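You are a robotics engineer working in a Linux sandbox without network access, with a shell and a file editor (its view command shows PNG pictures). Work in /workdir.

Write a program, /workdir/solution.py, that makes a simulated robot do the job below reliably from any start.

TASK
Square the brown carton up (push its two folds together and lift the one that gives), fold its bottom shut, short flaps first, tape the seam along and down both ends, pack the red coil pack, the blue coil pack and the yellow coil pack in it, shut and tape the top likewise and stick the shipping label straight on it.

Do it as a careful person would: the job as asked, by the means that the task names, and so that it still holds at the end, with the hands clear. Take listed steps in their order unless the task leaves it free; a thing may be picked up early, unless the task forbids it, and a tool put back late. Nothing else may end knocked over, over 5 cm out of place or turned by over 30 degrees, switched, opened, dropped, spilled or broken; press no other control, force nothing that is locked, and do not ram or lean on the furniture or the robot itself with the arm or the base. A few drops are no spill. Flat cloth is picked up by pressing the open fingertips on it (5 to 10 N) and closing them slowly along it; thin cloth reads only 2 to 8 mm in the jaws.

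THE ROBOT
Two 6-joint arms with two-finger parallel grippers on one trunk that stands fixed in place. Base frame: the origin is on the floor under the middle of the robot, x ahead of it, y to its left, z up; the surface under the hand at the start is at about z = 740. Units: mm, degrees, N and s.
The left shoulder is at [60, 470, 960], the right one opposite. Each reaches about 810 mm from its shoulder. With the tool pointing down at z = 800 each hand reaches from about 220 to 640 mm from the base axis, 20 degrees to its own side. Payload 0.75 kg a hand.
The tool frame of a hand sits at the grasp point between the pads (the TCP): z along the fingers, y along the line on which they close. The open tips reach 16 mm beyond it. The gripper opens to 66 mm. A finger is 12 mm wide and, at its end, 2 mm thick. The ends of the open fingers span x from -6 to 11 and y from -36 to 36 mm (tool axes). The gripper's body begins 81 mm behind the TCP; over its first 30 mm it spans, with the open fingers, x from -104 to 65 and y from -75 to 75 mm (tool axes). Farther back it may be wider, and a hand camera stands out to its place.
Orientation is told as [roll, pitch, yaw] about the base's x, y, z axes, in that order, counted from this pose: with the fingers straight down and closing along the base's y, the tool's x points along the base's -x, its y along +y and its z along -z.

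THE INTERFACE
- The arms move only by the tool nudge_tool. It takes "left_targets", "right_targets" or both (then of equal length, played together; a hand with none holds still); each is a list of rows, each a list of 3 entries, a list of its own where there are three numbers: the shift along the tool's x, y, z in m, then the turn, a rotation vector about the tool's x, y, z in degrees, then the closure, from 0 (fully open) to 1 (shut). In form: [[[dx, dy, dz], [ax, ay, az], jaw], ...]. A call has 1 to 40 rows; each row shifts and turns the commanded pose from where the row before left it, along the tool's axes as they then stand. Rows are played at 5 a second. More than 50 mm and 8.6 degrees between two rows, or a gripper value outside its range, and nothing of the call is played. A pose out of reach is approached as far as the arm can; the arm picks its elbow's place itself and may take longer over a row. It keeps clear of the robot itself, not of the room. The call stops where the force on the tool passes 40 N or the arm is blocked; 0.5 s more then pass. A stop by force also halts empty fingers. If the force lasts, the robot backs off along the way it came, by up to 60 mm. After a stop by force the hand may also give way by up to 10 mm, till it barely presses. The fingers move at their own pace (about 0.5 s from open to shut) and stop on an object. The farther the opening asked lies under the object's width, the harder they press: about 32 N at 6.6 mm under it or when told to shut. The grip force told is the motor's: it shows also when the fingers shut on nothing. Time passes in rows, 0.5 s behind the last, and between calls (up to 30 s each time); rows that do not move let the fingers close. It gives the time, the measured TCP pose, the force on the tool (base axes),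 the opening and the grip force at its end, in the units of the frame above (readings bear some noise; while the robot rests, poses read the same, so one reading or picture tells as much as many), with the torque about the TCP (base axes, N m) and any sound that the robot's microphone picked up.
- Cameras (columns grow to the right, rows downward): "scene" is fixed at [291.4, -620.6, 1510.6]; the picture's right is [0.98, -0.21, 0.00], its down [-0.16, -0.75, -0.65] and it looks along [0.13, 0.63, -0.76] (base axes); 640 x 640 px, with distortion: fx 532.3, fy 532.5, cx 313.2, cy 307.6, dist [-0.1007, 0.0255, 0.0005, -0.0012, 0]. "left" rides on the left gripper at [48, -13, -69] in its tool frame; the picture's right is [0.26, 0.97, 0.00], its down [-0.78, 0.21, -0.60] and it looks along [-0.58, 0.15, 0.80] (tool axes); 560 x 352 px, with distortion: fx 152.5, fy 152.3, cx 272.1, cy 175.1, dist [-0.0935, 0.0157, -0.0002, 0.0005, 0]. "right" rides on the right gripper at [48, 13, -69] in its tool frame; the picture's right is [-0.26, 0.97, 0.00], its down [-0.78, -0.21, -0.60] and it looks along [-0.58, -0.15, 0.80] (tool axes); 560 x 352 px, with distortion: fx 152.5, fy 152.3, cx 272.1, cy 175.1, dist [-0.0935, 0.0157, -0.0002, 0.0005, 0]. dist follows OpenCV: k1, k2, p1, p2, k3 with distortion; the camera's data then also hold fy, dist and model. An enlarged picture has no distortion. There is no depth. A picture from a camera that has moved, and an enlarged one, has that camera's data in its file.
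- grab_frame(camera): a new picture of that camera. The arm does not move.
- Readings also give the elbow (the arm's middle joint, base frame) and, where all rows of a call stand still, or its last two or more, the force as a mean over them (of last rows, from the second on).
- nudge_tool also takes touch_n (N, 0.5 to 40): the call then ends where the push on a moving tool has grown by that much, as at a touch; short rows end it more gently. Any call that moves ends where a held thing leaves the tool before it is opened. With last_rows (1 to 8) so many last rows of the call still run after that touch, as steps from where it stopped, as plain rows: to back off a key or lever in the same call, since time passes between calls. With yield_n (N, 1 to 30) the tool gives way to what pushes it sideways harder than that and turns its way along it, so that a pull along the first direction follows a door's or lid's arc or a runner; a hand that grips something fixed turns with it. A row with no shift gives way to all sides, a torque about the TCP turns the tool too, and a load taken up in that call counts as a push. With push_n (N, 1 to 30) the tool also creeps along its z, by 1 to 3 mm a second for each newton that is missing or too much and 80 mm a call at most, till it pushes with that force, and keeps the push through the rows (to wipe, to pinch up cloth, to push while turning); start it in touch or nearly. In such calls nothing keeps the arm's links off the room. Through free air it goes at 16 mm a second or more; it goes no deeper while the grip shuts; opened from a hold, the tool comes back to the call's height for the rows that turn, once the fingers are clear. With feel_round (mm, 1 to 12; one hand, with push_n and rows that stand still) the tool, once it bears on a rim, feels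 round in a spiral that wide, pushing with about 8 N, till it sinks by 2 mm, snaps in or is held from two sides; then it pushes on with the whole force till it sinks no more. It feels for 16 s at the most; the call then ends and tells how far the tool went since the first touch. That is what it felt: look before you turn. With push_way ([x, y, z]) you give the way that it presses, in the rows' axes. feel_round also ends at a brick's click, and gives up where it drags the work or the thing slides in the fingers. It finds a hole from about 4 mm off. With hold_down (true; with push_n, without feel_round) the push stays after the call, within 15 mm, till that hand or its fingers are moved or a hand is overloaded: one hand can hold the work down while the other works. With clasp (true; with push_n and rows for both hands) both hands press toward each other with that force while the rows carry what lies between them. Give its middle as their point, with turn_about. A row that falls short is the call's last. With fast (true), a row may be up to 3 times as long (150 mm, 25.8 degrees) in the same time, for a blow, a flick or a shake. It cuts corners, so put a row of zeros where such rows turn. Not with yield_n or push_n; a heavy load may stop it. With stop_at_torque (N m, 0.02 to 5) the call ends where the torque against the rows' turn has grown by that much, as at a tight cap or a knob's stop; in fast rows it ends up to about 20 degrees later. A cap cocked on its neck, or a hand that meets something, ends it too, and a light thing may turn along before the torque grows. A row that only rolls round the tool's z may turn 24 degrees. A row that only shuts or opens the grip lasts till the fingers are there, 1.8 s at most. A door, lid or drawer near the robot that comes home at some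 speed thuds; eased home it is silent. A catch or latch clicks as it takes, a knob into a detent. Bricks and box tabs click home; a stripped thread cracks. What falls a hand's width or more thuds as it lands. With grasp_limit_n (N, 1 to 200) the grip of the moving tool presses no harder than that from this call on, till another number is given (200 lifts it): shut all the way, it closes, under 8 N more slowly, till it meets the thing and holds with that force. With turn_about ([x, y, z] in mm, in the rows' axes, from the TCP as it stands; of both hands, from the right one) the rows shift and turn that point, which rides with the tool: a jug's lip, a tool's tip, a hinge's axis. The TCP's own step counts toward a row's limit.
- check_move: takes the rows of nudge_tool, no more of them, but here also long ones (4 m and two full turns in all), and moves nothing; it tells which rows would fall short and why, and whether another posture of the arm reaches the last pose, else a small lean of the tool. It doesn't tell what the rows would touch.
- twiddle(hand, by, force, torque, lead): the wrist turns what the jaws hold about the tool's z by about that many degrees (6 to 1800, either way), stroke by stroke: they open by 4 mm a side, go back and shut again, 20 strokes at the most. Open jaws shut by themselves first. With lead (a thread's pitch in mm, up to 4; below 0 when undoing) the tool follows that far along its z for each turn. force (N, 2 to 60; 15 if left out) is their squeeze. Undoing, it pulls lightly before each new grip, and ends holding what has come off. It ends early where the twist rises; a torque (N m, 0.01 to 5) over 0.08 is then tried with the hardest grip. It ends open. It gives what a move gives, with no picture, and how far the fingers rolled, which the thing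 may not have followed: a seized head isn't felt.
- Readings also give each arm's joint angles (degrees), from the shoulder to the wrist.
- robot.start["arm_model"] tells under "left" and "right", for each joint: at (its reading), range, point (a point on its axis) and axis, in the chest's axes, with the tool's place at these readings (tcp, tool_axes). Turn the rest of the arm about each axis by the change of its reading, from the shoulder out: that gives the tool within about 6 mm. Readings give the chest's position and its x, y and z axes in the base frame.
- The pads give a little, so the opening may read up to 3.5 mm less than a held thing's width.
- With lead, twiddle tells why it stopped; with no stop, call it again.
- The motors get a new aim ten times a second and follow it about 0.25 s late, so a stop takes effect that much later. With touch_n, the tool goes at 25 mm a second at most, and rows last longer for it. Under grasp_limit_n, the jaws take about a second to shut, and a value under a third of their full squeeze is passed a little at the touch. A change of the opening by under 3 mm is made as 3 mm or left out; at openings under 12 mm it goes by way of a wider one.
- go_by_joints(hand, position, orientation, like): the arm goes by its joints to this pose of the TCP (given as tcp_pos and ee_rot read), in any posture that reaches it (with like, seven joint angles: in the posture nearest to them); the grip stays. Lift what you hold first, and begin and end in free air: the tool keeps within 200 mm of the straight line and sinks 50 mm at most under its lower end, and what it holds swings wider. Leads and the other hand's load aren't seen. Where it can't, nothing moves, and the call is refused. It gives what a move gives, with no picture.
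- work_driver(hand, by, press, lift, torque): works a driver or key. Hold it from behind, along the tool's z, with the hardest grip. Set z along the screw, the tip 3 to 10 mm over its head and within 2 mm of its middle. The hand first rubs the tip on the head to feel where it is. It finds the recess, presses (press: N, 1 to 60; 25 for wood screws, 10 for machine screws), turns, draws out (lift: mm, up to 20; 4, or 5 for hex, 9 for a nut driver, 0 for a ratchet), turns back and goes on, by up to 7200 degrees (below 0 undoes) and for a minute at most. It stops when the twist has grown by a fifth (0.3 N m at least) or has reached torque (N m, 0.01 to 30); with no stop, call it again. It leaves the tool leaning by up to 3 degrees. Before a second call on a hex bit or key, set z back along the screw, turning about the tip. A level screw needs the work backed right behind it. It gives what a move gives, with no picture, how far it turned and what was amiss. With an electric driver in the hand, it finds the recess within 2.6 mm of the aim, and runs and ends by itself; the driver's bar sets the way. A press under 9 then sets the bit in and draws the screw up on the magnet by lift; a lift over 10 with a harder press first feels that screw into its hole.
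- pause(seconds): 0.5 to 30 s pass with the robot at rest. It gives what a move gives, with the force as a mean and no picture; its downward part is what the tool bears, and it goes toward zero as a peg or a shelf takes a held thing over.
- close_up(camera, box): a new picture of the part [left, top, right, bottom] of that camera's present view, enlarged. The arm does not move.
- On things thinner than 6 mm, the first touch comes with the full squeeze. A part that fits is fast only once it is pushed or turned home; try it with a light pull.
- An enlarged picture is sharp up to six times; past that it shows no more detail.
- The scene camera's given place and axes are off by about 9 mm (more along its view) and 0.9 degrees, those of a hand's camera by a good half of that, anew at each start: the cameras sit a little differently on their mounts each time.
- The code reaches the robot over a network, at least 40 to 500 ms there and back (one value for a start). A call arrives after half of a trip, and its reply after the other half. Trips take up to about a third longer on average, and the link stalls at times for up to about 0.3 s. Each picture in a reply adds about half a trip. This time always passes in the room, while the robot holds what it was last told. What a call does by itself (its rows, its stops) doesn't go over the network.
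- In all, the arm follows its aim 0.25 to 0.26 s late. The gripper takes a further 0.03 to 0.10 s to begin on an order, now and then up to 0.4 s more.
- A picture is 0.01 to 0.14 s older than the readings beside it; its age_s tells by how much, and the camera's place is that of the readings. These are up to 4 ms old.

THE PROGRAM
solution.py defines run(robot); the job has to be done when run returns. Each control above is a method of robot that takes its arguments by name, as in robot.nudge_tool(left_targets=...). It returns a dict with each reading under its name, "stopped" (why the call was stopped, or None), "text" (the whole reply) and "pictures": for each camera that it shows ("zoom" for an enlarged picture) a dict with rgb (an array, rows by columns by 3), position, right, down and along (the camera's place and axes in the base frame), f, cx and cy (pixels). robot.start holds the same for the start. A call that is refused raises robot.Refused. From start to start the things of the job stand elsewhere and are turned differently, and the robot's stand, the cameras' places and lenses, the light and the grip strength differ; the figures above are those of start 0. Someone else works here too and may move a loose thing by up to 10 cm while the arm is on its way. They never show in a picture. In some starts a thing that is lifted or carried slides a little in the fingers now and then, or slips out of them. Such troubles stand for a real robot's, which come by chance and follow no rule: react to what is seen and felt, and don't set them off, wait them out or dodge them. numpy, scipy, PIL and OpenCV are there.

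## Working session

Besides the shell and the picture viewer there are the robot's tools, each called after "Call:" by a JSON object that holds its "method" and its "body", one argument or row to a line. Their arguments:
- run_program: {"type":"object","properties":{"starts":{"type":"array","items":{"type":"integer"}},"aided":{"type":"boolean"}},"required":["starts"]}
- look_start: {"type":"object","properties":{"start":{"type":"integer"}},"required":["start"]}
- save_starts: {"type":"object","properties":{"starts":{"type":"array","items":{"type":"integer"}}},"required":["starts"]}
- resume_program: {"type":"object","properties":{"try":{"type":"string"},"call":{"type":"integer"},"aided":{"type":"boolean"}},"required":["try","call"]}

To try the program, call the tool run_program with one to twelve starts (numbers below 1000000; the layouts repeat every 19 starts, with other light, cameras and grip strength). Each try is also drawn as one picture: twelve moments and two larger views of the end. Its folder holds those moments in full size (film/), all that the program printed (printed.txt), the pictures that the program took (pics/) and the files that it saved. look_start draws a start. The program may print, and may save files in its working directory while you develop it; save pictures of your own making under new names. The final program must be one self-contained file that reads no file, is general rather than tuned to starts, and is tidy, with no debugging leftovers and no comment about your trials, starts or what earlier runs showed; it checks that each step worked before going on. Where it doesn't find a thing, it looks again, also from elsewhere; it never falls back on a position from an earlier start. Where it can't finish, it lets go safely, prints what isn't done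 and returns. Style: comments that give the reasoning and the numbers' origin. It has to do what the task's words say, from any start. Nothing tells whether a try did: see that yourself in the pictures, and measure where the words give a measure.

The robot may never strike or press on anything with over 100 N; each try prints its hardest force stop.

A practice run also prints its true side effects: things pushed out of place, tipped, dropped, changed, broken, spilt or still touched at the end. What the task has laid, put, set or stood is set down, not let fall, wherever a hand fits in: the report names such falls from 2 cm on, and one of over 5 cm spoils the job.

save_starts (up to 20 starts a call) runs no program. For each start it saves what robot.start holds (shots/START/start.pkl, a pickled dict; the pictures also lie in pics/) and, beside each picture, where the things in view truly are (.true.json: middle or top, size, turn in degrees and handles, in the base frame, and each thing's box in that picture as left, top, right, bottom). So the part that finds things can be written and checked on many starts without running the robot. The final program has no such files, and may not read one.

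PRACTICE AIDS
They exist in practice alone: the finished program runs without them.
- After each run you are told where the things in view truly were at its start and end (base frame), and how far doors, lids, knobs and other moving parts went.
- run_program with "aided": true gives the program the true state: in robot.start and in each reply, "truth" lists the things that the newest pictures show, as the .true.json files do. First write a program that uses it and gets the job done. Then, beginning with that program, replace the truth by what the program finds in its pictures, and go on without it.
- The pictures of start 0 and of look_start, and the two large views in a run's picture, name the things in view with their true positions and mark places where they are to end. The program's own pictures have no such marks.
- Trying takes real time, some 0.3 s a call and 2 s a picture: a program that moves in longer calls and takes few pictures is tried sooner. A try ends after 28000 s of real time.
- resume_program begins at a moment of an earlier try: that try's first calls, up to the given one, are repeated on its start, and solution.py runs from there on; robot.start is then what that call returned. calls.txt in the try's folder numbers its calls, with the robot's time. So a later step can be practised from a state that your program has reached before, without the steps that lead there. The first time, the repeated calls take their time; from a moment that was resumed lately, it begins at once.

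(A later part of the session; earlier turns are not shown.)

```bash
cd /workdir && cat parts/70_poses.py parts/75_roller.py
```

```text
# ---------------------------------------------------------------- the hands' poses for each step

def leaning(way, lean, down=-Z):
    """Tool axes with the fingers `lean` degrees from `down` toward `way`, the camera behind them."""
    return tool_frame(down * cos(lean) + way * sin(lean), down * sin(lean) - way * cos(lean))


TIP_EDGE = vec(-6, 0, 16)


def edge_pose(point, way, lean, opening=OPEN, down=-Z):
    """A leaning hand with the leading edge of its fingertips at `point`."""
    R = leaning(way, lean, down)
    return Pose(point - R @ TIP_EDGE, R, opening)


def both(pose_of, *states):
    """Paths of both hands through pose_of(hand, *state)."""
    return {hand: [pose_of(hand, *state) for state in states] for hand in HANDS}


OVERBENT = 136                                 # the walls spring back by 46 degrees, and do not bend farther than this


def pushing_run(hand, point, way, length):
    """Shut fingers that come down beside a point of the flat carton's rim and push it along `way`. They lean
    away from the shoulder as far as reach demands; past 15 degrees they would ride up on what is ahead of them."""
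    out = at_height(point - SHOULDER[hand], 0)
    lean = min(np.interp(np.linalg.norm(out), [430, 700], [0, 40]), 15 if unit(out) @ way > 0.3 else 40)
    R = leaning(unit(out), lean)
    tip = at_height(point, TABLE + 8.5 * sin(lean)) - way * (2 + 8.5 * abs(R[:, 0] @ way))
    return {hand: [tip_pose(tip + way * far + Z * up, R, 0) for far, up in ((-12, 60), (-12, 0), (length + 2, 0), (length - 10, 0), (length - 10, 60))]}


def fold_stop(carton, gap=0, up=0, lean=16):
    """The left fingertips on the table against the carton's left fold. The push has to run through the
    hinges, 4 mm above the table: at a lean of 16 degrees the 17 mm wide tips touch at that height."""
    fold = at_height(carton.point(-LENGTH / 2 - WIDTH / 2 * cos(carton.wall) - gap, 0, 0), TABLE + 17 * sin(lean) + up)
    return edge_pose(fold, carton.along, lean)


def fold_lifter(carton, wall, gap=0, up=0):
    """The right fingertips at the right fold, which gives: it swings up about the lower wall's right
    hinge. The fingers right themselves as it rises, so that their edge stays in the groove between the boards."""
    hinge = at_height(carton.point(LENGTH / 2 - WIDTH / 2 * cos(carton.wall), 0, 0), TABLE + BOARD)
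    fold = hinge + (carton.along * cos(wall) + Z * sin(wall)) * (WIDTH + gap) + Z * up
    return edge_pose(fold, -carton.along, np.interp(wall, [20, 70, 85, 140], [33, 8, 0, -25]))


def squaring_runs(carton):
    walls = np.linspace(carton.wall, OVERBENT, 8)
    return [{'left': [fold_stop(carton, 12, 60), fold_stop(carton), fold_stop(carton, lean=30)],
             'right': [fold_lifter(carton, carton.wall, 12, 60), *(fold_lifter(carton, wall) for wall in walls)]}]


def opened(carton, wall=90):
    """The lying carton with its end walls at another angle and its lower wall where it was."""
    centre = carton.point(WIDTH / 2 * (cos(wall) - cos(carton.wall)), 0, 0)
    return replace(carton, x=centre[0], y=centre[1], wall=wall)


# A quarter turn of the carton about its length, clasped between the ends of the fingers, which alone
# grip well. `hold` and `camera` are (across, up) from its middle before the turn; they are chosen so that
# the hands stay high and their rails and cameras clear of the table before and after.
Tumble = namedtuple('Tumble', 'hold camera turn')
BOTTOM_UP, BACK_DOWN, TOP_UP = Tumble((-5, 42), (0, -1), -90), Tumble((40, 10), (-1, 0), 90), Tumble((36, 38), (-1, 0), 90)


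def clasp(hand, tumble, centre, yaw, part=0, gap=0):
    R = about(2, yaw) @ about(0, tumble.turn * part)
    camera = R @ vec(0, *tumble.camera)
    point = centre + R @ vec(SIDE[hand] * (END + gap), *tumble.hold) - camera * 8.5
    return edge_pose(point, -SIDE[hand] * R[:, 0], 83, 56, camera)


def clasp_runs(carton, tumble, part):
    """Coming to the carton before the turn (part 0), or leaving it after (part 1)."""
    return both(clasp, *((tumble, carton.centre + Z * up, carton.yaw, part, gap) for up, gap in ((65, 22), (0, 14), (0, 0))),
                (tumble, at_height(carton.centre, 915), carton.yaw, 0.5))


def squeeze(hand, carton, gap=0, up=0):
    """Open fingers on an end wall, to slide and turn the standing carton. The hands lean outward as
    far as the flaps' height demands, and the left one, which has farther to reach, always."""
    lean = 38 if hand == 'left' else np.interp(min(carton.flaps), [0, 30, 90], [35, 20, 12])
    return edge_pose(carton.point(SIDE[hand] * (END + gap), 0, 15 + up), -SIDE[hand] * carton.along, lean)


def squeeze_runs(carton):
    return both(squeeze, (carton, 22, 70), (carton, 14), (carton,))


def sleeve_clasp(hand, carton, gap=0, up=0):
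    """The fingers' ends side by side on an end wall of the standing carton, so that they set that wall's direction."""
    outward = SIDE[hand] * heading(carton.yaw + carton.wall - 90)
    return edge_pose(carton.point(SIDE[hand] * LENGTH / 2, 0, 20 + up) + outward * (BOARD + gap), -outward, 83, OPEN)


def short_flap(hand, carton, angle, gap=0):
    """Two fingertips, so that the walls do not shear, on a short flap bent by `angle`. At a lean of 44
    degrees the rails pass beyond the long flaps' ends, and the two hands' brackets clear each other."""
    out = SIDE[hand] * carton.along
    way, face = Z * cos(angle) - out * sin(angle), out * cos(angle) + Z * sin(angle)
    tip = (carton.point(SIDE[hand] * (END - BOARD / 2), 0, SHORT_HINGE) + way * np.interp(angle, [0, 50, 90, 120], [62, 60, 45, 36])
           + face * (BOARD / 2 + gap + 8.5 * abs(cos(angle + 44))))
    return tip_pose(tip, leaning(-out, 44), 46)


def wedge(carton, up, opening=OPEN):
    """The right hand upright over the gap between the short flaps; opened, it holds both of them down."""
    return Pose(carton.point(0, -5, LONG_HINGE + 16 + up), tool_frame(-Z, -carton.across), opening)


def long_flap(hand, carton, angle, back=0, opening=0):
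    """A hand pinching the corner of a long flap on its own side: the left the far flap, the right the near one."""
    side = SIDE[hand]
    way = Z * cos(angle) + side * carton.across * sin(angle)
    R = leaning(-side * carton.along, 55, -way)
    return Pose(carton.point(side * 100, -side * (WIDTH + BOARD) / 2, LONG_HINGE) + way * 63 - R[:, 2] * back, R, opening)


# At CREASED degrees the finger under a long flap all but touches the end wall. Held there, the flaps
# spring back to about 45, and leave the short ones at about 85.
CREASED, LOOSE = 77, (85, 85, 45, 45)


def folding_runs(carton):
    return [both(short_flap, (carton, 0, 45), (carton, 60), (carton, 120)), {'right': [wedge(carton, 90), wedge(carton, -18)]},
            both(long_flap, (carton, 0, 60, 50), (carton, 0), (carton, 40), (carton, CREASED))]


def sleeve_runs(carton):
    return [*folding_runs(carton), both(sleeve_clasp, (carton, 22, 50), (carton,))]


def flap_holder(carton, up):
    """The open left fingers on both long flaps, at the end that the tape reaches last."""
    return tip_pose(carton.point(-60, -2, TOP + 8.5 + up), leaning(heading(carton.yaw - 8), 50), OPEN)


def carton_holder(carton, up):
    """The shut left fingers on the far flap, beside the tape's way."""
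    return edge_pose(carton.point(-40, 55, TOP + 2.5 + up), heading(carton.yaw - 52), 58, 0)


def gun_pick(gun, up=0, opening=None):
    """The upright hand over the lying gun's handle, its camera toward the nose."""
    return Pose(gun.centre + gun.axes @ (GUN_HOLD + Z * (12 + up)), tool_frame(-Z, gun.axes[:, 0]), opening)


def gun_raised(gun, angle, up=0, tilt=0):
    """The hand that has raised the gun by `angle` about its nose's lower edge, and then by `up`; it may tilt nose up."""
    tip = gun.centre + gun.axes @ (GUN_HOLD + GUN_NOSE - about(1, angle) @ GUN_NOSE + Z * (up - 4))
    return tip_pose(tip, gun_pick(gun).R @ about(1, tilt))


def roller_at(carton, held, way, up, lean):
    """The hand that has the roller's axle `way` mm along the seam from the carton's middle, toward its
    left end, and `up` above its top. The gun points down at lean 0; below 0 its handle leads."""
    nose = -Z * cos(lean) - carton.along * sin(lean)
    R = columns(nose, np.cross(-carton.across, nose), -carton.across) @ held.R.T
    return Pose(carton.point(-way, 0, TOP + up) - R @ (held.p + held.R @ ROLLER), R)


ON_WALL, ON_TOP = END + ROLLER_RADIUS, ROLLER_RADIUS + 2
STEEP = -60                                    # the lean at which the roller, not the blade, meets the far end
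TAIL = -43                                     # the roller goes this far down the ends, for tails as on the card


def taping_runs(carton):
    held = gun_in_hand(GUN_SWING)
    roller = ((-ON_WALL - 22, TAIL + 10, 3), (-ON_WALL, TAIL, 3), (-ON_WALL, ON_TOP, -3), (-50, ON_TOP, -18), (85, ON_TOP, -40),
              (ON_WALL, ON_TOP, STEEP), (ON_WALL, TAIL, STEEP), (ON_WALL + 35, TAIL, -36))
    return [{'left': [flap_holder(carton, 85), flap_holder(carton, 0)], 'right': [roller_at(carton, held, *r) for r in roller]},
            {'left': [carton_holder(carton, 40), carton_holder(carton, 0)]}]


def gun_cargo(held):
    return cargo_balls(GUN.body.placed(held.p, held.R))


def pack_grip(centre, axes, up=0, opening=None):
    """A hand on a pack's long sides, 30 mm beyond its middle and leaning back by 26 degrees: in the
    carton, the bracket then passes the far flap and the camera the near one."""
    return tip_pose(centre + axes @ vec(30, 0, 7) + Z * up, axes @ leaning(X, 26), opening)


def pack_slot(carton, slot):
    """Centre and axes of a pack as it touches the carton's floor in slot -1, 0 or 1. In the outer slots
    it is rolled by 20 degrees, which keeps the hand's rail off the short flap."""
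    axes = about(2, carton.yaw + 90) @ about(0, -20 * slot) @ about(1, 5)
    rest = np.abs(axes[2]) @ PACK_SIZE / 2
    return carton.point(66 * slot, 10, BOARD / 2 - SHORT_HINGE + rest), axes


SLOTS = dict(zip(COLOURS, (0, 1, -1)))


def packing_run(hand, centre, axes, height=170):
    return {hand: [pack_grip(centre, axes, up, OPEN) for up in (height, height / 3, 0)]}


def packing_runs(carton):
    return [packing_run('right', *pack_slot(carton, slot)) for slot in SLOTS.values()]


def label_grip(label, along, up, pitch, opening):
    """Fingers above and below a label, their tips `along` it from its middle."""
    way = label.axes[:, 0]
    return tip_pose(label.centre + way * along + Z * up, tool_frame(way * cos(pitch) - Z * sin(pitch), leftward(way)), opening)


def peeling_run(label):
    """Up to the label's overhanging end, and with it up and back."""
    return [label_grip(label, along, up, 25, opening)
            for along, up, opening in ((-95, 25, 30), (-70, 0, 30), (-42, -2, 30), (-47, 15, 0), (-55, 40, 0), (-70, 75, 0), (-90, 130, 0))]


def swept_by(hand, poses, below):
    """The space that the lower parts of a hand take up in these poses."""
    balls = hand_balls(hand, 30)
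    return Boxes((centre, np.eye(3), [1.8 * radius] * 3) for pose in poses
                 for centre, radius in zip(pose.p + balls[:, :3] @ pose.R.T, balls[:, 3]) if centre[2] - radius < below)


def label_place(carton):
    """The card shows the label in the middle of one long flap, its length along the seam."""
    x, y, z = carton.point(0, -LABEL_WIDTH / 2 + 1, TOP)
    return Thing(LABEL_SHEET, LABEL_SHEET, z, x, y, carton.yaw + 180)


def label_wiper(label, along, up, opening):
    way = label.axes[:, 0]
    return edge_pose(label.centre + way * along + Z * up, way, 30, opening)


def labelling_runs(carton):
    label = label_place(carton)
    return [{'right': [label_grip(label, along, up, 40, 0) for along, up in ((-3, 130), (-41, 4), (-90, 7))]},
            {'right': [label_wiper(label, 45, 40, 54), label_wiper(label, -48, 0, 54)]}]


def cargo_balls(shape, spacing=40):
    points = shape.samples(spacing)
    return np.c_[points, np.full(len(points), spacing * 0.45)]


# ------------------------------------------------------------------- where the carton should stand

ENOUGH = 22                                    # degrees or mm to spare, beyond which more is no better
HERE = np.zeros((1, 3))


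def room_for(room, runs, places, cargo=(), but=('carton',)):
    """What is to spare, in degrees of the joints and mm from other things, when the runs
    ({hand: poses}) are shifted by each of the places."""
    spare = np.full(len(places), float(ENOUGH))
    runs = [(hand, poses) for run in runs for hand, poses in run.items()]
    for hand, poses in runs:
        p, R = stacked(poses)
        spare = np.minimum(spare, room_along(hand, places[:, None] + p, R)[1].max(0))
    hopeful = spare > -15
    for hand, poses in runs:
        balls = np.vstack([hand_balls(hand, poses[-1].opening or 20), *(b for h, b in cargo if h == hand)])
        points = places[hopeful, None, None] + np.array([pose.p + balls[:, :3] @ pose.R.T for pose in poses])
        spare[hopeful] = np.minimum(spare[hopeful], (room.above_table(points, but) - balls[:, 3]).min((1, 2)) + 5)
    return spare


def room_for_carton(room, carton, places, avoid=Boxes()):
    """Likewise for the carton itself: clear of other things and of the space to avoid, and on the table but for a corner's tip."""
    points = places[:, None] + carton.shape().samples(45)
    corners = [carton.point(s * END, n * (TOP if carton.lying else WIDTH / 2 + BOARD), 0) for s in (-1, 1) for n in (-1, 1)]
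    inside = -on_grid(room.from_table, places[:, None] + corners).max(1)
    apart = np.minimum(room.above_table(points, ('carton',)), avoid.distance(points)).min(1)
    return np.minimum(apart - 15, 14 + np.where(inside > 0, 0.6, 0.3) * inside)


def stands(room, carton, yaws, runs_for, cargo=()):
    """Places for the carton on a 10 mm grid, as (what is to spare for runs_for(carton), carton).
    A standing carton is later turned on the spot, and then has to clear the robot's platform."""
    places = vec(*itertools.product(range(270, 500, 10), range(-360, 30, 10), [0]))
    found = []
    for yaw in yaws:
        origin = carton.moved(0, 0, yaw)
        spare = room_for_carton(room, origin, places)
        if not carton.lying:
            spare = np.minimum(spare, PLATFORM.distance(places + Z * TABLE) - math.hypot(END, WIDTH / 2 + BOARD))
        usable = spare > -10
        spare = np.minimum(spare[usable], room_for(room, runs_for(origin), places[usable], cargo))
        found += [(s, carton.moved(x, y, yaw)) for s, (x, y, _) in zip(spare, places[usable])]
    return found


def best_stand(candidates, near, weight=0.03):
    """The roomiest stand; each mm of way from `near` counts as `weight` against it, each degree as twice that."""
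    def merit(candidate):
        spare, carton = candidate
        return spare - weight * (math.hypot(carton.x - near.x, carton.y - near.y) + 2 * abs(carton.yaw - near.yaw))

    if not candidates:
        raise Trouble('the table has no room for the carton')
    return max(candidates, key=merit)[1]


def best_push(room, carton, target):
    """The first of the fewest pushes on its rim that bring the flat carton to the target: the run, and the carton after it.

    Friction is spread over a radius of about 110 mm, so a push that passes the middle at `lever`
    turns the carton by lever / (110^2 + lever^2) radians a mm. A degree counts as 2.5 mm.
    """
    rim = [(carton.point(side * (LENGTH + WIDTH + BOARD) / 2, at, 0), -side * carton.along) for side in (-1, 1) for at in (-95, 0, 95)]
    rim += [(carton.point(at, side * (LONG_HINGE + FLAP), 0), -side * carton.across) for side in (-1, 1) for at in (-150, -80, 0, 80, 150)]
    pushes, effects = [], []
    for point, way in rim:
        spare, hand = max((room_for(room, [pushing_run(hand, point, way, 40)], HERE)[0], hand) for hand in HANDS)
        if spare > 3:
            lever = np.cross(point - carton.centre, way)[2]
            pushes.append((hand, point, way))
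            effects.append(vec(*way[:2] * 110 ** 2, math.degrees(lever)) / (110 ** 2 + lever ** 2))
    now, worth = vec(carton.x, carton.y, carton.yaw), vec(1, 1, 2.5)
    if pushes:
        wanted = (vec(target.x, target.y, target.yaw) - now) * worth
        lengths = nnls(np.vstack([(effects * worth).T, np.full(len(pushes), 0.1)]), np.r_[wanted, 0])[0]
        for most, i in itertools.product((70, 30), np.argsort(-lengths)[:3]):
            length = min(lengths[i], most)
            run, after = pushing_run(*pushes[i], length), carton.moved(*now + effects[i] * length)
            if length > 4 and room_for(room, [run], HERE)[0] > -5 and room_for_carton(room, after, HERE)[0] > 5:
                return run, after
    return None, carton


def best_slide(room, carton, yaws, runs_for, cargo, avoid):
    """The best way to slide the carton along its length, turn it to one of the yaws, and slide it
    along its length again, so that runs_for(carton) has room. Returns what is to spare and the stops."""
    ticks = np.arange(-150, 151, 10)
    pivots = at_height(carton.centre, 0) + ticks[:, None] * carton.along
    found = []
    for yaw in yaws:
        turning = [carton.moved(0, 0, angle) for angle in np.linspace(carton.yaw, yaw, 4)]
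        spare = np.min([np.minimum(room_for_carton(room, c, pivots), room_for(room, [both(squeeze, (c,))], pivots)) for c in turning], 0) + 8
        usable = np.flatnonzero(spare > min(spare.max() - 5, 5))
        first, second = (grid.ravel() for grid in np.meshgrid(usable, ticks))
        origin = turning[-1]
        places = pivots[first] + second[:, None] * origin.along
        spare = np.min([spare[first], room_for_carton(room, origin, places, avoid),
                        room_for(room, [squeeze_runs(origin)], places) + 8, room_for(room, runs_for(origin), places, cargo)], 0)
        merit = spare - 0.03 * (np.abs(ticks[first]) + np.abs(second) + 2 * abs(yaw - carton.yaw))
        i = merit.argmax()
        stops = [carton.moved(*pivots[first[i], :2], carton.yaw), carton.moved(*pivots[first[i], :2], yaw), carton.moved(*places[i, :2], yaw)]
        found.append((merit[i], spare[i], stops))
    return max(found, key=lambda entry: entry[0])[1:]


def gun_berth(room, gun, carton):
    """Where to slide the gun so that its handle is out of the hands' way: swung toward the robot
    about the roll. That carries the weight, and the gun is raised about its nose, so both stay well on the table."""
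    hub = GUN_HUB.centres[0]
    feet, margins = vec(hub, ROLLER + X * ROLLER_RADIUS, GUN_HOLD + GUN_NOSE), vec(70, 20, 20)
    others = ('gun', 'carton')
    found = []
    for turn, x, y in itertools.product(range(0, 51, 10), range(-60, 61, 20), range(-100, 1, 20)):
        roll = gun.centre + gun.axes @ hub + vec(x, y, 0)
        berth = gun.moved(*(roll - about(2, gun.yaw + turn) @ hub)[:2], gun.yaw + turn)
        points = berth.bulk().samples(40)
        inside = -on_grid(room.from_table, berth.centre + feet @ berth.axes.T)
        spare = min(room.above_table(points, others).min() - 30, *inside - margins,
                    room_for(room, [{'right': [gun_pick(gun), gun_pick(berth)]}], HERE, but=others)[0])
        found.append((min(spare, 20) + 0.1 * min(carton.shape().distance(points).min(), 150) - 0.02 * (turn + math.hypot(x, y)), berth))
    return max(found, key=lambda entry: entry[0])[1]


def relay_spot(room):
    """The roomiest place on the table where both hands reach a pack, and what is to spare there."""
    places = vec(*itertools.product(range(260, 480, 10), range(-120, 100, 10), [0]))
    found = []
    for yaw in range(-45, 16, 15):
        pack = replace(PACK, z=TABLE + PACK_SIZE[2] / 2, yaw=yaw)
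        points = places[:, None] + pack.bulk().samples(27)
        spare = np.min([room.above_table(points).min(1) - 20, -on_grid(room.from_table, points).max(1) - 10,
                        room_for(room, [packing_run(hand, pack.centre, pack.axes, 70) for hand in HANDS], places, but=())], 0)
        found.append((spare.max(), pack.moved(*places[spare.argmax(), :2], yaw)))
    return max(found, key=lambda entry: entry[0])


# ------------------------------------------------------------------------------- laying tape

PLAY = 6                                       # degrees that the gun twists in the jaws when its roller is pushed
TWIST_PER_MM = 4.8                             # ... and by which that pries them open


class Roller:
    """Steers the held gun by its roller. Places are `way` along the seam and `up` from the carton's top.

    Tape sticks only where the roller presses, and is heard to rip off the roll every 19 mm. The force that it
    takes depends on the arm's friction, so on each wall it is raised until a rip is heard. Round the
    corners the roller goes without force; it would jump them and tear the tape.
    """

    def __init__(self, body, carton, hold, width):
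        self.body, self.arm, self.carton, self.hold = body, body.right, carton, hold
        self.axes = columns(-carton.along, carton.across, Z)
        self.width, self.twisting = width, 1
        self.bias = np.zeros(3)

    @property
    def twist(self):
        return self.twisting * np.clip((self.arm.width - self.width) * TWIST_PER_MM, 0, PLAY)

    def held(self, twist):
        return gun_in_hand(*self.hold, twist)

    def axle(self, twist):
        held = self.held(twist)
        return held.p + held.R @ ROLLER

    def pose(self, way, up, lean, twist=0):
        return shifted(roller_at(self.carton, self.held(twist), way, up, lean), self.axes @ self.bias)

    def go(self, way, up, lean, push=(0, 0), twist=0, trim=0, **pace):
        """Move, pushing (onward, down). Along the axes in `trim`, what the roller lacks is added to later moves.
        Returns what was heard."""
        before = len(self.body.heard)
        self.arm.push = (self.axes @ vec(push[0], 0, -push[1]), self.axle(0))
        self.body.go('right', self.pose(way, up, lean, twist), step=4, **pace)
        tool = self.arm.pose
        self.lack = (self.carton.point(-way, 0, TOP + up) - tool.p - tool.R @ self.axle(self.twist)) @ self.axes
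        self.bias += 0.7 * self.lack * trim
        return self.body.heard[before:]

    def press(self, way, up, lean, forces, twist=None):
        """Raise the push on a wall till a rip is heard. Returns the force."""
        for force in forces:
            if 'rip' in self.go(way, up, lean, (force, 0), twist or self.twist, Y + Z, settle=3):
                break
        return force

    def climb(self):
        """Start the tape on the right end, and bring the roller up onto the top."""
        for gap in (18, 6):
            self.go(-ON_WALL - gap, TAIL, 3, trim=Y + Z)
        force = self.press(-ON_WALL, TAIL, 3, range(3, 12, 2), PLAY)
        for up in (-29, -10):
            force = self.press(-ON_WALL, up, 3, (min(force + 1, 10), min(force + 3, 11)), PLAY) - 1
        self.go(-ON_WALL - 2, -8, 0, settle=3)
        self.go(-ON_WALL + 2, ON_TOP, -3, trim=Y)
        self.go(-END + 8, ON_TOP + 3, -8, trim=X + Y)
        self.go(-END + 13, ON_TOP, -8, (0, 2), settle=1)
        self.go(-END + 18, ON_TOP, -9, (1, 6), 2, settle=2)

    def finish(self):
        """Roll on to the left end and down it, the handle leading ever more, then raise the handle till the blade cuts."""
        for way, lean in ((25, -30), (70, -38), (82, -40)):
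            self.go(way, ON_TOP, lean, (2, 7), PLAY, X + Y)
        # The top's last rip comes 19 mm before its end, and tells better than the readings how far the roller is.
        for way in range(88, 113, 4):
            if 'rip' in self.go(way, ON_TOP, -42, (2, 7), PLAY, Y) and way > 88:
                break
        self.go(way + 3, ON_TOP, -42, (2, 7), PLAY, Y)
        self.go(END - 14, ON_TOP + 2, -55)
        self.twisting = -1
        self.go(ON_WALL - 2, ON_TOP, STEEP)
        self.go(ON_WALL + 6, -6, STEEP, trim=X + Y + Z)
        force = self.press(ON_WALL, -6, STEEP, range(0, -19, -3))
        for up in (-28, TAIL):
            self.go(ON_WALL, up, STEEP, (force - 2, 0), -PLAY, Y)
        for lean in range(-48, -17, 6):
            if 'snap' in self.go(ON_WALL, TAIL, lean, (force, 0), -PLAY, turn=2, settle=1):
                break
        self.go(ON_WALL + 37, TAIL + 10, -40)
```

```bash
cd /workdir && sed -n 1,345p parts/80_job.py
```

```text
# ----------------------------------------------------------------------------------- the job

# Each thing in the middle of the part of the table where the search for it begins, the masks that
# it is known by, and the hand on whose side it lies.
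Sought = namedtuple('Sought', 'thing masks hand')
SOUGHT = {'gun': Sought(GUN.moved(400, -560, -90), gun_masks, 'right'),
          'label': Sought(LABEL.moved(600, -290, 0), label_masks, 'right'),
          **{colour: Sought(PACK.moved(390, 220, 0), partial(pack_masks, colour=colour), 'left') for colour in COLOURS},
          'tray': Sought(TRAY, tray_masks, 'left')}
TRIES = 5
FACING = range(-100, -79, 5)                   # the carton's yaws with a long wall toward the robot


class Job:
    def __init__(self, robot):
        self.body = Body(robot)
        self.room = self.body.room
        self.things = {}
        self.handle_width = self.gun_home = None
        self.hold = (GUN_SWING, 0)             # how the gun last lay in the hand
        self.views = []                        # the last pictures of the carton
        self.or_else = []                      # how else it may stand, if a step was broken off

    @property
    def carton(self):
        return self.things['carton']

    def note(self, name, thing):
        self.things[name] = thing
        self.room.things[name] = thing.bulk()
        return thing

    def locate(self, name, near, span, turn, views=(), hand=None):
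        """Find a thing within `span` mm and `turn` degrees of `near`: in the given views, else from above,
        else from other sides and farther round."""
        masks, hand = SOUGHT[name].masks, hand or SOUGHT[name].hand
        thing = find(near, views, masks, span, turn) if views else None
        for distance, least, side in ((280, 0, None), (300, 20, 180), (360, 20, 90), (360, 20, 270)):
            if thing is None:
                view = self.body.look_at(hand, near.shape(), distance, range(least, 55, 15), side)
                thing = find(near, [view], masks, span, turn)
                span, turn = max(span, 200), max(turn, 60)
        if thing is None:
            raise Trouble(f'the {name} is not to be seen')
        return self.note(name, thing)

    def calibration_views(self, hand, target):
        """Seven pictures of the target from postures that differ as much as they can."""
        body = self.body
        postures = body.viewpoints(hand, target, 340, (10, 20, 30, 40))[0]
        postures = postures[(postures[:, 4] > 0) & (np.abs(postures[:, [3, 5]]).max(1) < 125)]
        if len(postures) < 7:
            raise Trouble(f'the {hand} camera cannot get round the carton')
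        chosen = [body.arms[hand].aim]
        for _ in range(7):
            gaps = np.linalg.norm((postures[:, None] - chosen) * vec(2, 2, 2, 1, 1.5, 0.7), axis=2)
            chosen.append(postures[gaps.min(1).argmax()])
        views, waiting = [], chosen[1:]
        while waiting:
            waiting.sort(key=lambda q: np.abs(q - body.arms[hand].aim).sum())
            body.travel(hand, waiting.pop(0))
            views.append(body.look(hand))
        return views

    def stand_back(self, hand):
        """Raise a hand on its own side, looking down on that side of the table."""
        over_table = Pose(vec(400, -330 * SIDE[hand], 1060), FINGERS_DOWN)
        self.body.approach(hand, [gun_raised(self.things['gun'], 55, 120) if self.body.arms[hand].holds == 'gun' else over_table])

    def survey(self):
        """Learn the robot's errors on the flat carton, then find the other things and the free table."""
        body = self.body
        views = [body.view(camera, picture) for camera, picture in body.robot.start['pictures'].items()]
        self.stand_back('right')
        for _ in range(3):
            scores = [view.mask('card') - 2.0 * view.mask('table') for view in views]
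            carton = search(Carton(420, -170, -90, wall=2), views, scores, 220, 50)[0]
            views = []
            for hand in HANDS:
                views += self.calibration_views(hand, carton.point(-120 if hand == 'left' else 40, 0, 0))
                self.stand_back(hand)
                views.append(body.look(hand))
            views.append(body.look('scene'))
            errors, carton, agreement = calibrate(views, carton)
            if np.mean(np.greater(agreement, 50)) > 0.85:
                break
            # The carton was moved meanwhile, or is not where it was thought to be.
            views = [body.look(camera) for camera in (*HANDS, 'scene')]
        else:
            raise Trouble('the flat carton is not to be seen')
        body.adopt(errors)
        self.note('carton', carton)
        for name in ('gun', 'label', *COLOURS):
            thing, _, hand = SOUGHT[name]
            self.locate(name, thing, 240, 45, [view for view in views if view.camera in (hand, 'scene')])
        packs = np.mean([(pack.x, pack.y, pack.yaw) for pack in map(self.things.get, COLOURS)], 0)
        self.locate('tray', TRAY.moved(*packs), 60, 10, [view for view in views if view.camera != 'right'])
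        self.room.map_table(views)

    def measure(self, *expected):
        """Look at the carton from above and from both ends, and take note of its place and its hinges' angles.
        Of several ways that it is expected to stand, the one counts that fits best."""
        body, expected = self.body, expected or [self.carton]
        self.room.things['carton'] = sum((carton.bulk() for carton in expected), Boxes())
        free = [hand for hand, arm in body.arms.items() if not arm.holds]
        shape, yaw = expected[0].shape(), expected[0].yaw
        for span, aside, enough in ((0, 20, 0.75), (130, -20, 0.68), (200, 50, 0.6)):
            self.views = [body.look_at(free[-1], shape, 390, (0, 12, 24)),
                          body.look_at(free[-1], shape, 390, (35, 45, 55), yaw - aside),
                          body.look_at(free[0], shape, 390, (25, 35, 45, 55), yaw + 180 + aside)]
            fits = [find_carton(carton, self.views, self.room, reach) for carton in expected for reach in {0, span}]
            found, share = max(fits, key=lambda fit: fit[1])
            if share > enough:
                self.or_else = []
                return self.note('carton', found)
        raise Trouble('the carton does not look as it should')

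    def approach(self, run, name='carton'):
        """Bring the hands to the first poses of their runs, and make sure that nobody has moved the
        thing meanwhile: then a camera would see the table where it is thought to be."""
        for hand in set(HANDS) - set(run):
            self.stand_back(hand)
        for hand, poses in run.items():
            self.body.approach(hand, poses)
        points = self.things[name].shape().samples(25)
        for view in map(self.body.look, (*run, 'scene')):
            if view.read(ndimage.binary_erosion(view.mask('table'), iterations=4), points).mean() > 0.05:
                raise Trouble(f'the {name} has been moved')

    # ------------------------------------------------------------------------ squaring it up

    def grip_gun(self):
        """Take the lying gun's handle between the fingers."""
        body = self.body
        gun = self.locate('gun', self.things['gun'], 130, 40)
        self.approach({'right': [gun_pick(gun, 90, opening=OPEN), gun_pick(gun)]}, 'gun')
        body.go('right', gun_pick(gun, 30))
        body.go('right', gun_pick(gun), step=8, settle=1)
        self.handle_width = body.grip('right', 0)
        if not 14 < self.handle_width < 28:
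            raise Trouble("the fingers missed the gun's handle")
        self.gun_home = self.gun_home or gun
        return gun

    def release_gun(self, gun):
        self.body.grip('right', 54)
        self.body.go('right', gun_pick(gun, 110))
        found = self.locate('gun', gun, 130, 40, [self.body.look('right')])
        if np.linalg.norm(found.centre - gun.centre) > 25 or abs(found.yaw - gun.yaw) > 15:
            raise Trouble('the gun does not lie where it was to')

    def slide_gun(self, target):
        gun = self.grip_gun()
        self.body.go('right', gun_pick(target, 1), step=8, turn=3, settle=1)
        self.release_gun(target)

    def move_gun_aside(self):
        self.slide_gun(gun_berth(self.room, self.gun_home or self.things['gun'], self.carton))

    def place_flat_carton(self):
        """Push the flat carton to where both hands have room to square it and to take it up."""
        def runs(carton):
            return [*squaring_runs(carton), clasp_runs(opened(carton), BOTTOM_UP, 0)]

        body = self.body
        target = best_stand(stands(self.room, self.carton, FACING, runs), self.carton)
        for slack in range(3, 11):
            here, there = (room_for(self.room, runs(carton), HERE)[0] for carton in (self.carton, target))
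            run, after = best_push(self.room, self.carton, target)
            if here > min(there, 15) - slack or run is None:
                return
            (hand, (_, beside, *pushing, above)), = run.items()
            self.approach(run)
            body.go(hand, shifted(beside, Z * 5), step=10)
            # The rim is 4 to 8 mm high; the fingers stay just off the table, to which they would stick.
            fix = body.feel_down({hand: beside})[hand] + Z * 1.5
            body.go(hand, *(shifted(pose, fix) for pose in (beside, *pushing)), step=5)
            body.go(hand, above)
            self.measure(after)

    def square(self):
        """Push the folds together till the right one gives, and swing it up and well past the right angle."""
        if self.carton.wall < 8:
            self.place_flat_carton()
        body, carton, start = self.body, self.carton, self.carton.wall
        if 79 < start < 100:
            return
        self.approach(squaring_runs(carton)[0])
        beside = {'left': fold_stop(carton, 10), 'right': fold_lifter(carton, start, 10)}
        body.move({hand: [shifted(pose, Z * 5)] for hand, pose in beside.items()}, step=10)
        # The folds are only a few mm high, and fingertips that press on the table stick to it.
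        fix = {'right': np.zeros(3), **body.feel_down(beside if start < 8 else {'left': beside['left']})}

        def at_folds(left, right):
            return {'left': [shifted(pose, fix['left']) for pose in left], 'right': [shifted(pose, fix['right']) for pose in right]}

        body.move(at_folds([fold_stop(carton, 10, 1), fold_stop(carton, 3, 1), fold_stop(carton, -10, -1)],
                           [fold_lifter(carton, start, gap, up) for gap, up in ((10, 1), (3, 1), (-3, -0.5))]), step=3, settle=2)
        # The hands were sent 10 and 3 mm into their folds, and are held back by as much between them.
        found = {'left': body.left.offset @ carton.along + 10, 'right': body.right.offset @ carton.along - 3}
        if abs(found['left'] - found['right']) > 8:
            raise Trouble('the fingers are not on the folds')
        fix = {hand: fix[hand] + carton.along * found[hand] for hand in HANDS}
        # (angle to reach, N toward the hinge, N round it). Pressing toward the hinge keeps the fingers in the
        # fold and the carton on the table; the left hand leans away from its wall, and leaves before it is met.
        for end, inward, onward in ((12, 16, 0), (30, 10, 0), (50, 8, 0), (72, 8, 0), (90, 6, 0), (110, 5, 0), (126, 4, 3), (OVERBENT, 3, 5)):
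            if end > start:
                walls = np.linspace(start, end, 6)[1:]
                spoke = about(2, carton.yaw) @ about(1, -walls[2])
                body.right.push = (spoke @ vec(-inward, 0, onward), TIP_EDGE)
                if end == 90:
                    body.go('left', fold_stop(carton, 25, 30, 30), fold_stop(carton, 145, 190, 30))
                stops = [fold_stop(carton, -8, -1) if end < 50 else fold_stop(carton, -4, 0, np.interp(wall, [30, 50], [16, 30])) for wall in walls]
                paths = at_folds(stops, [fold_lifter(carton, wall) for wall in walls])
                body.move(paths if end < 90 else {'right': paths['right']}, step=6)
                if body.right.offset @ spoke[:, 0] < -9:
                    raise Trouble('the fingers slipped off the fold')
                start = end
        body.pause(10)                         # the creases take a few seconds to set
        body.relax()
        body.go('right', *(shifted(fold_lifter(carton, wall), fix['right']) for wall in range(130, 84, -5)), step=8)
        body.shift('right', carton.along * 90 + Z * 20)
        if not 79 < self.measure(opened(carton)).wall < 100:
            raise Trouble('the carton is not square')

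    def tumble(self, tumble, after):
        """Give the carton a quarter turn in the air, and set it down as `after`."""
        body, before = self.body, self.carton
        coming, leaving = clasp_runs(before, tumble, 0), clasp_runs(after, tumble, 1)
        self.approach({hand: coming[hand] + leaving[hand][::-1] for hand in HANDS})
        start, end = before.centre, after.centre
        for gap, step in ((14, 12), (0, 8)):
            body.move(both(clasp, (tumble, start, before.yaw, 0, gap)), step=step)
        # The carton's weight twists it between the fingertips, and the joints' friction may take 5 N off their squeeze.
        body.press_together((before.yaw + after.yaw) / 2, 14 if tumble is BOTTOM_UP else 12, 1.1)
        body.move(both(clasp, (tumble, start, before.yaw)), settle=4)
        if abs((body.right.offset - body.left.offset) @ before.along) > 12:
            raise Trouble('the fingers are not on the end walls')
        self.or_else = [after]
        # At 915 the flaps' tips swing clear of the table.
        way = [(at_height(start, max(start[2] + 30, 880)), before.yaw, 0)]
        way += [(at_height(start + (end - start) * t, 915 if t < 1 else max(end[2] + 30, 860)), before.yaw + (after.yaw - before.yaw) * t, t)
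                for t in np.linspace(0, 1, 7)[1:]]
        body.move(both(clasp, *((tumble, *stage) for stage in way)), step=10, turn=4)
        body.move(both(clasp, (tumble, end + Z * 10, after.yaw, 1)), step=6)
        # The table's push would add to the squeeze, and with a stretched arm's friction trip the 40 N stop.
        body.press_together(after.yaw, 7)
        body.move(both(clasp, (tumble, end - Z * 2, after.yaw, 1)), step=3, settle=1)
        body.relax()
        body.move(both(clasp, (tumble, end, after.yaw, 1, 12), (tumble, end + Z * 70, after.yaw, 1, 25)), step=8)
        self.measure(after)

    def stand_bottom_up(self):
        def runs(carton):
            return [clasp_runs(carton, BOTTOM_UP, 1), *sleeve_runs(carton)]

        if self.carton.lying:
            standing = Carton(0, 0, 0, lying=False, wall=self.carton.wall)
            self.tumble(BOTTOM_UP, best_stand(stands(self.room, standing, (-90, -80), runs), self.carton))

    # ------------------------------------------------------------------------ shutting an end

    def true_up(self, stand, wall):
        """Clasp the open sleeve, shear it to the angle `wall`, and carry it to the stand."""
        body, carton, stand = self.body, self.carton, replace(stand, wall=wall)
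        self.approach(both(sleeve_clasp, (carton, 22, 50), (carton,), (stand,), (stand, 22, 50)))
        body.move(both(sleeve_clasp, (carton, 14)), step=12)
        body.move(both(sleeve_clasp, (carton,)), step=8)
        body.press_together(carton.yaw, 11, 1.1)
        body.move(both(sleeve_clasp, (carton,)), settle=4)
        body.move(both(sleeve_clasp, (carton, 0, 8), (stand, 0, 8), (stand, 0, -3)), step=6, turn=2, settle=3)
        body.relax()
        body.move(both(sleeve_clasp, (stand, 12), (stand, 22, 50)), step=8)
        self.measure(replace(stand, wall=90))

    def set_for_folding(self):
        """Have the carton stand where there is room to fold it. While both ends are open it shears, and more
        than 2.5 degrees out of square the short flaps would catch on the long ones."""
        if self.carton.other_flaps == SHUT:
            return self.bring(FACING, folding_runs)
        wall = 90
        for slack in (4, 6, 8, 10, 12):
            stand, skew = self.carton, self.carton.wall - 90
            if room_for(self.room, folding_runs(stand), HERE)[0] < 8 - slack:
                stand = best_stand(stands(self.room, stand, FACING, sleeve_runs), stand, 0.1)
            elif abs(skew) < 2.5:
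                return self.carton
            # The walls spring back a little, so what one squeeze lacked is added to the next.
            wall -= skew * (0.25 if wall == 90 else 0.8)
            self.true_up(stand, wall)
        raise Trouble('the carton does not stay square')

    def crease(self):
        """Bend both short flaps in as far as they go, and hold them there. They spring back to about 72 degrees."""
        body, carton = self.body, self.set_for_folding()
        self.approach(folding_runs(carton)[0])
        body.move(both(short_flap, (carton, 0, 8)), step=15)
        for start, end, force in ((0, 50, 2), (50, 95, 2.5), (95, 120, 4)):
            for hand, arm in body.arms.items():
                arm.push = ((-SIDE[hand] * carton.along * cos(end) - Z * sin(end)) * force, FINGERTIP)
            body.move(both(short_flap, *((carton, angle) for angle in np.linspace(start, end, 4))), step=8, settle=1)
        body.pause(8)
        body.relax()
        body.move(both(short_flap, *((carton, angle, 8) for angle in np.linspace(120, 36, 5))), step=12)
        body.move({hand: [shifted(arm.goal, Z * 50 + SIDE[hand] * carton.along * 60)] for hand, arm in body.arms.items()})
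        if min(self.measure(replace(carton, flaps=(72, 72, 0, 0))).flaps[:2]) < 58:
            raise Trouble('a short flap is not creased')

    def pinch_flap(self, hand, angle):
        body = self.body
        body.go(hand, long_flap(hand, self.carton, angle, 0, 50), step=12)
        if body.grip(hand, 0) < 1.2:
            raise Trouble('the fingers missed a long flap')

    def bend_flap(self, hand, start, end, force):
        arm = self.body.arms[hand]
        arm.push = (-Z * force, FINGERTIP)
        angles = np.linspace(start, end, int(abs(end - start)) // 7 + 2)
        self.body.go(hand, *(long_flap(hand, self.carton, angle) for angle in angles), step=6, turn=3)
        if arm.width < 1.2 or np.linalg.norm(arm.offset) > 22:
            raise Trouble('a long flap does not follow the fingers')

    def fold(self):
        """Fold the long flaps over the short ones. Those stand up far enough to jam them, so the right
        hand holds them down until the far flap has them covered."""
        body, carton = self.body, self.set_for_folding()
        near, far = np.clip(carton.flaps[2:], 0, 50)
        _, wedging, pinching = folding_runs(carton)
        if far < 20:
            self.approach({**wedging, 'left': pinching['left']})
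            body.go('right', wedge(carton, 12, 50), step=15)
            body.grip('right', OPEN)
            body.right.push = (-Z * 2, FINGERTIP)
            body.go('right', wedge(carton, -18), step=4, settle=2)
        else:
            self.approach({'left': [long_flap('left', carton, far, 60, 50), *pinching['left']]})
        self.pinch_flap('left', far)
        self.bend_flap('left', far, 60, 3)
        if far < 20:
            body.right.push = NO_FORCE
            body.go('right', wedge(carton, -18, 40), wedge(carton, 100, 40), step=15)
        self.bend_flap('left', 60, CREASED, 3)
        body.approach('right', [long_flap('right', carton, near, 60, 50), *pinching['right']])
        self.pinch_flap('right', near)
        self.bend_flap('right', near, 52, 3)
```

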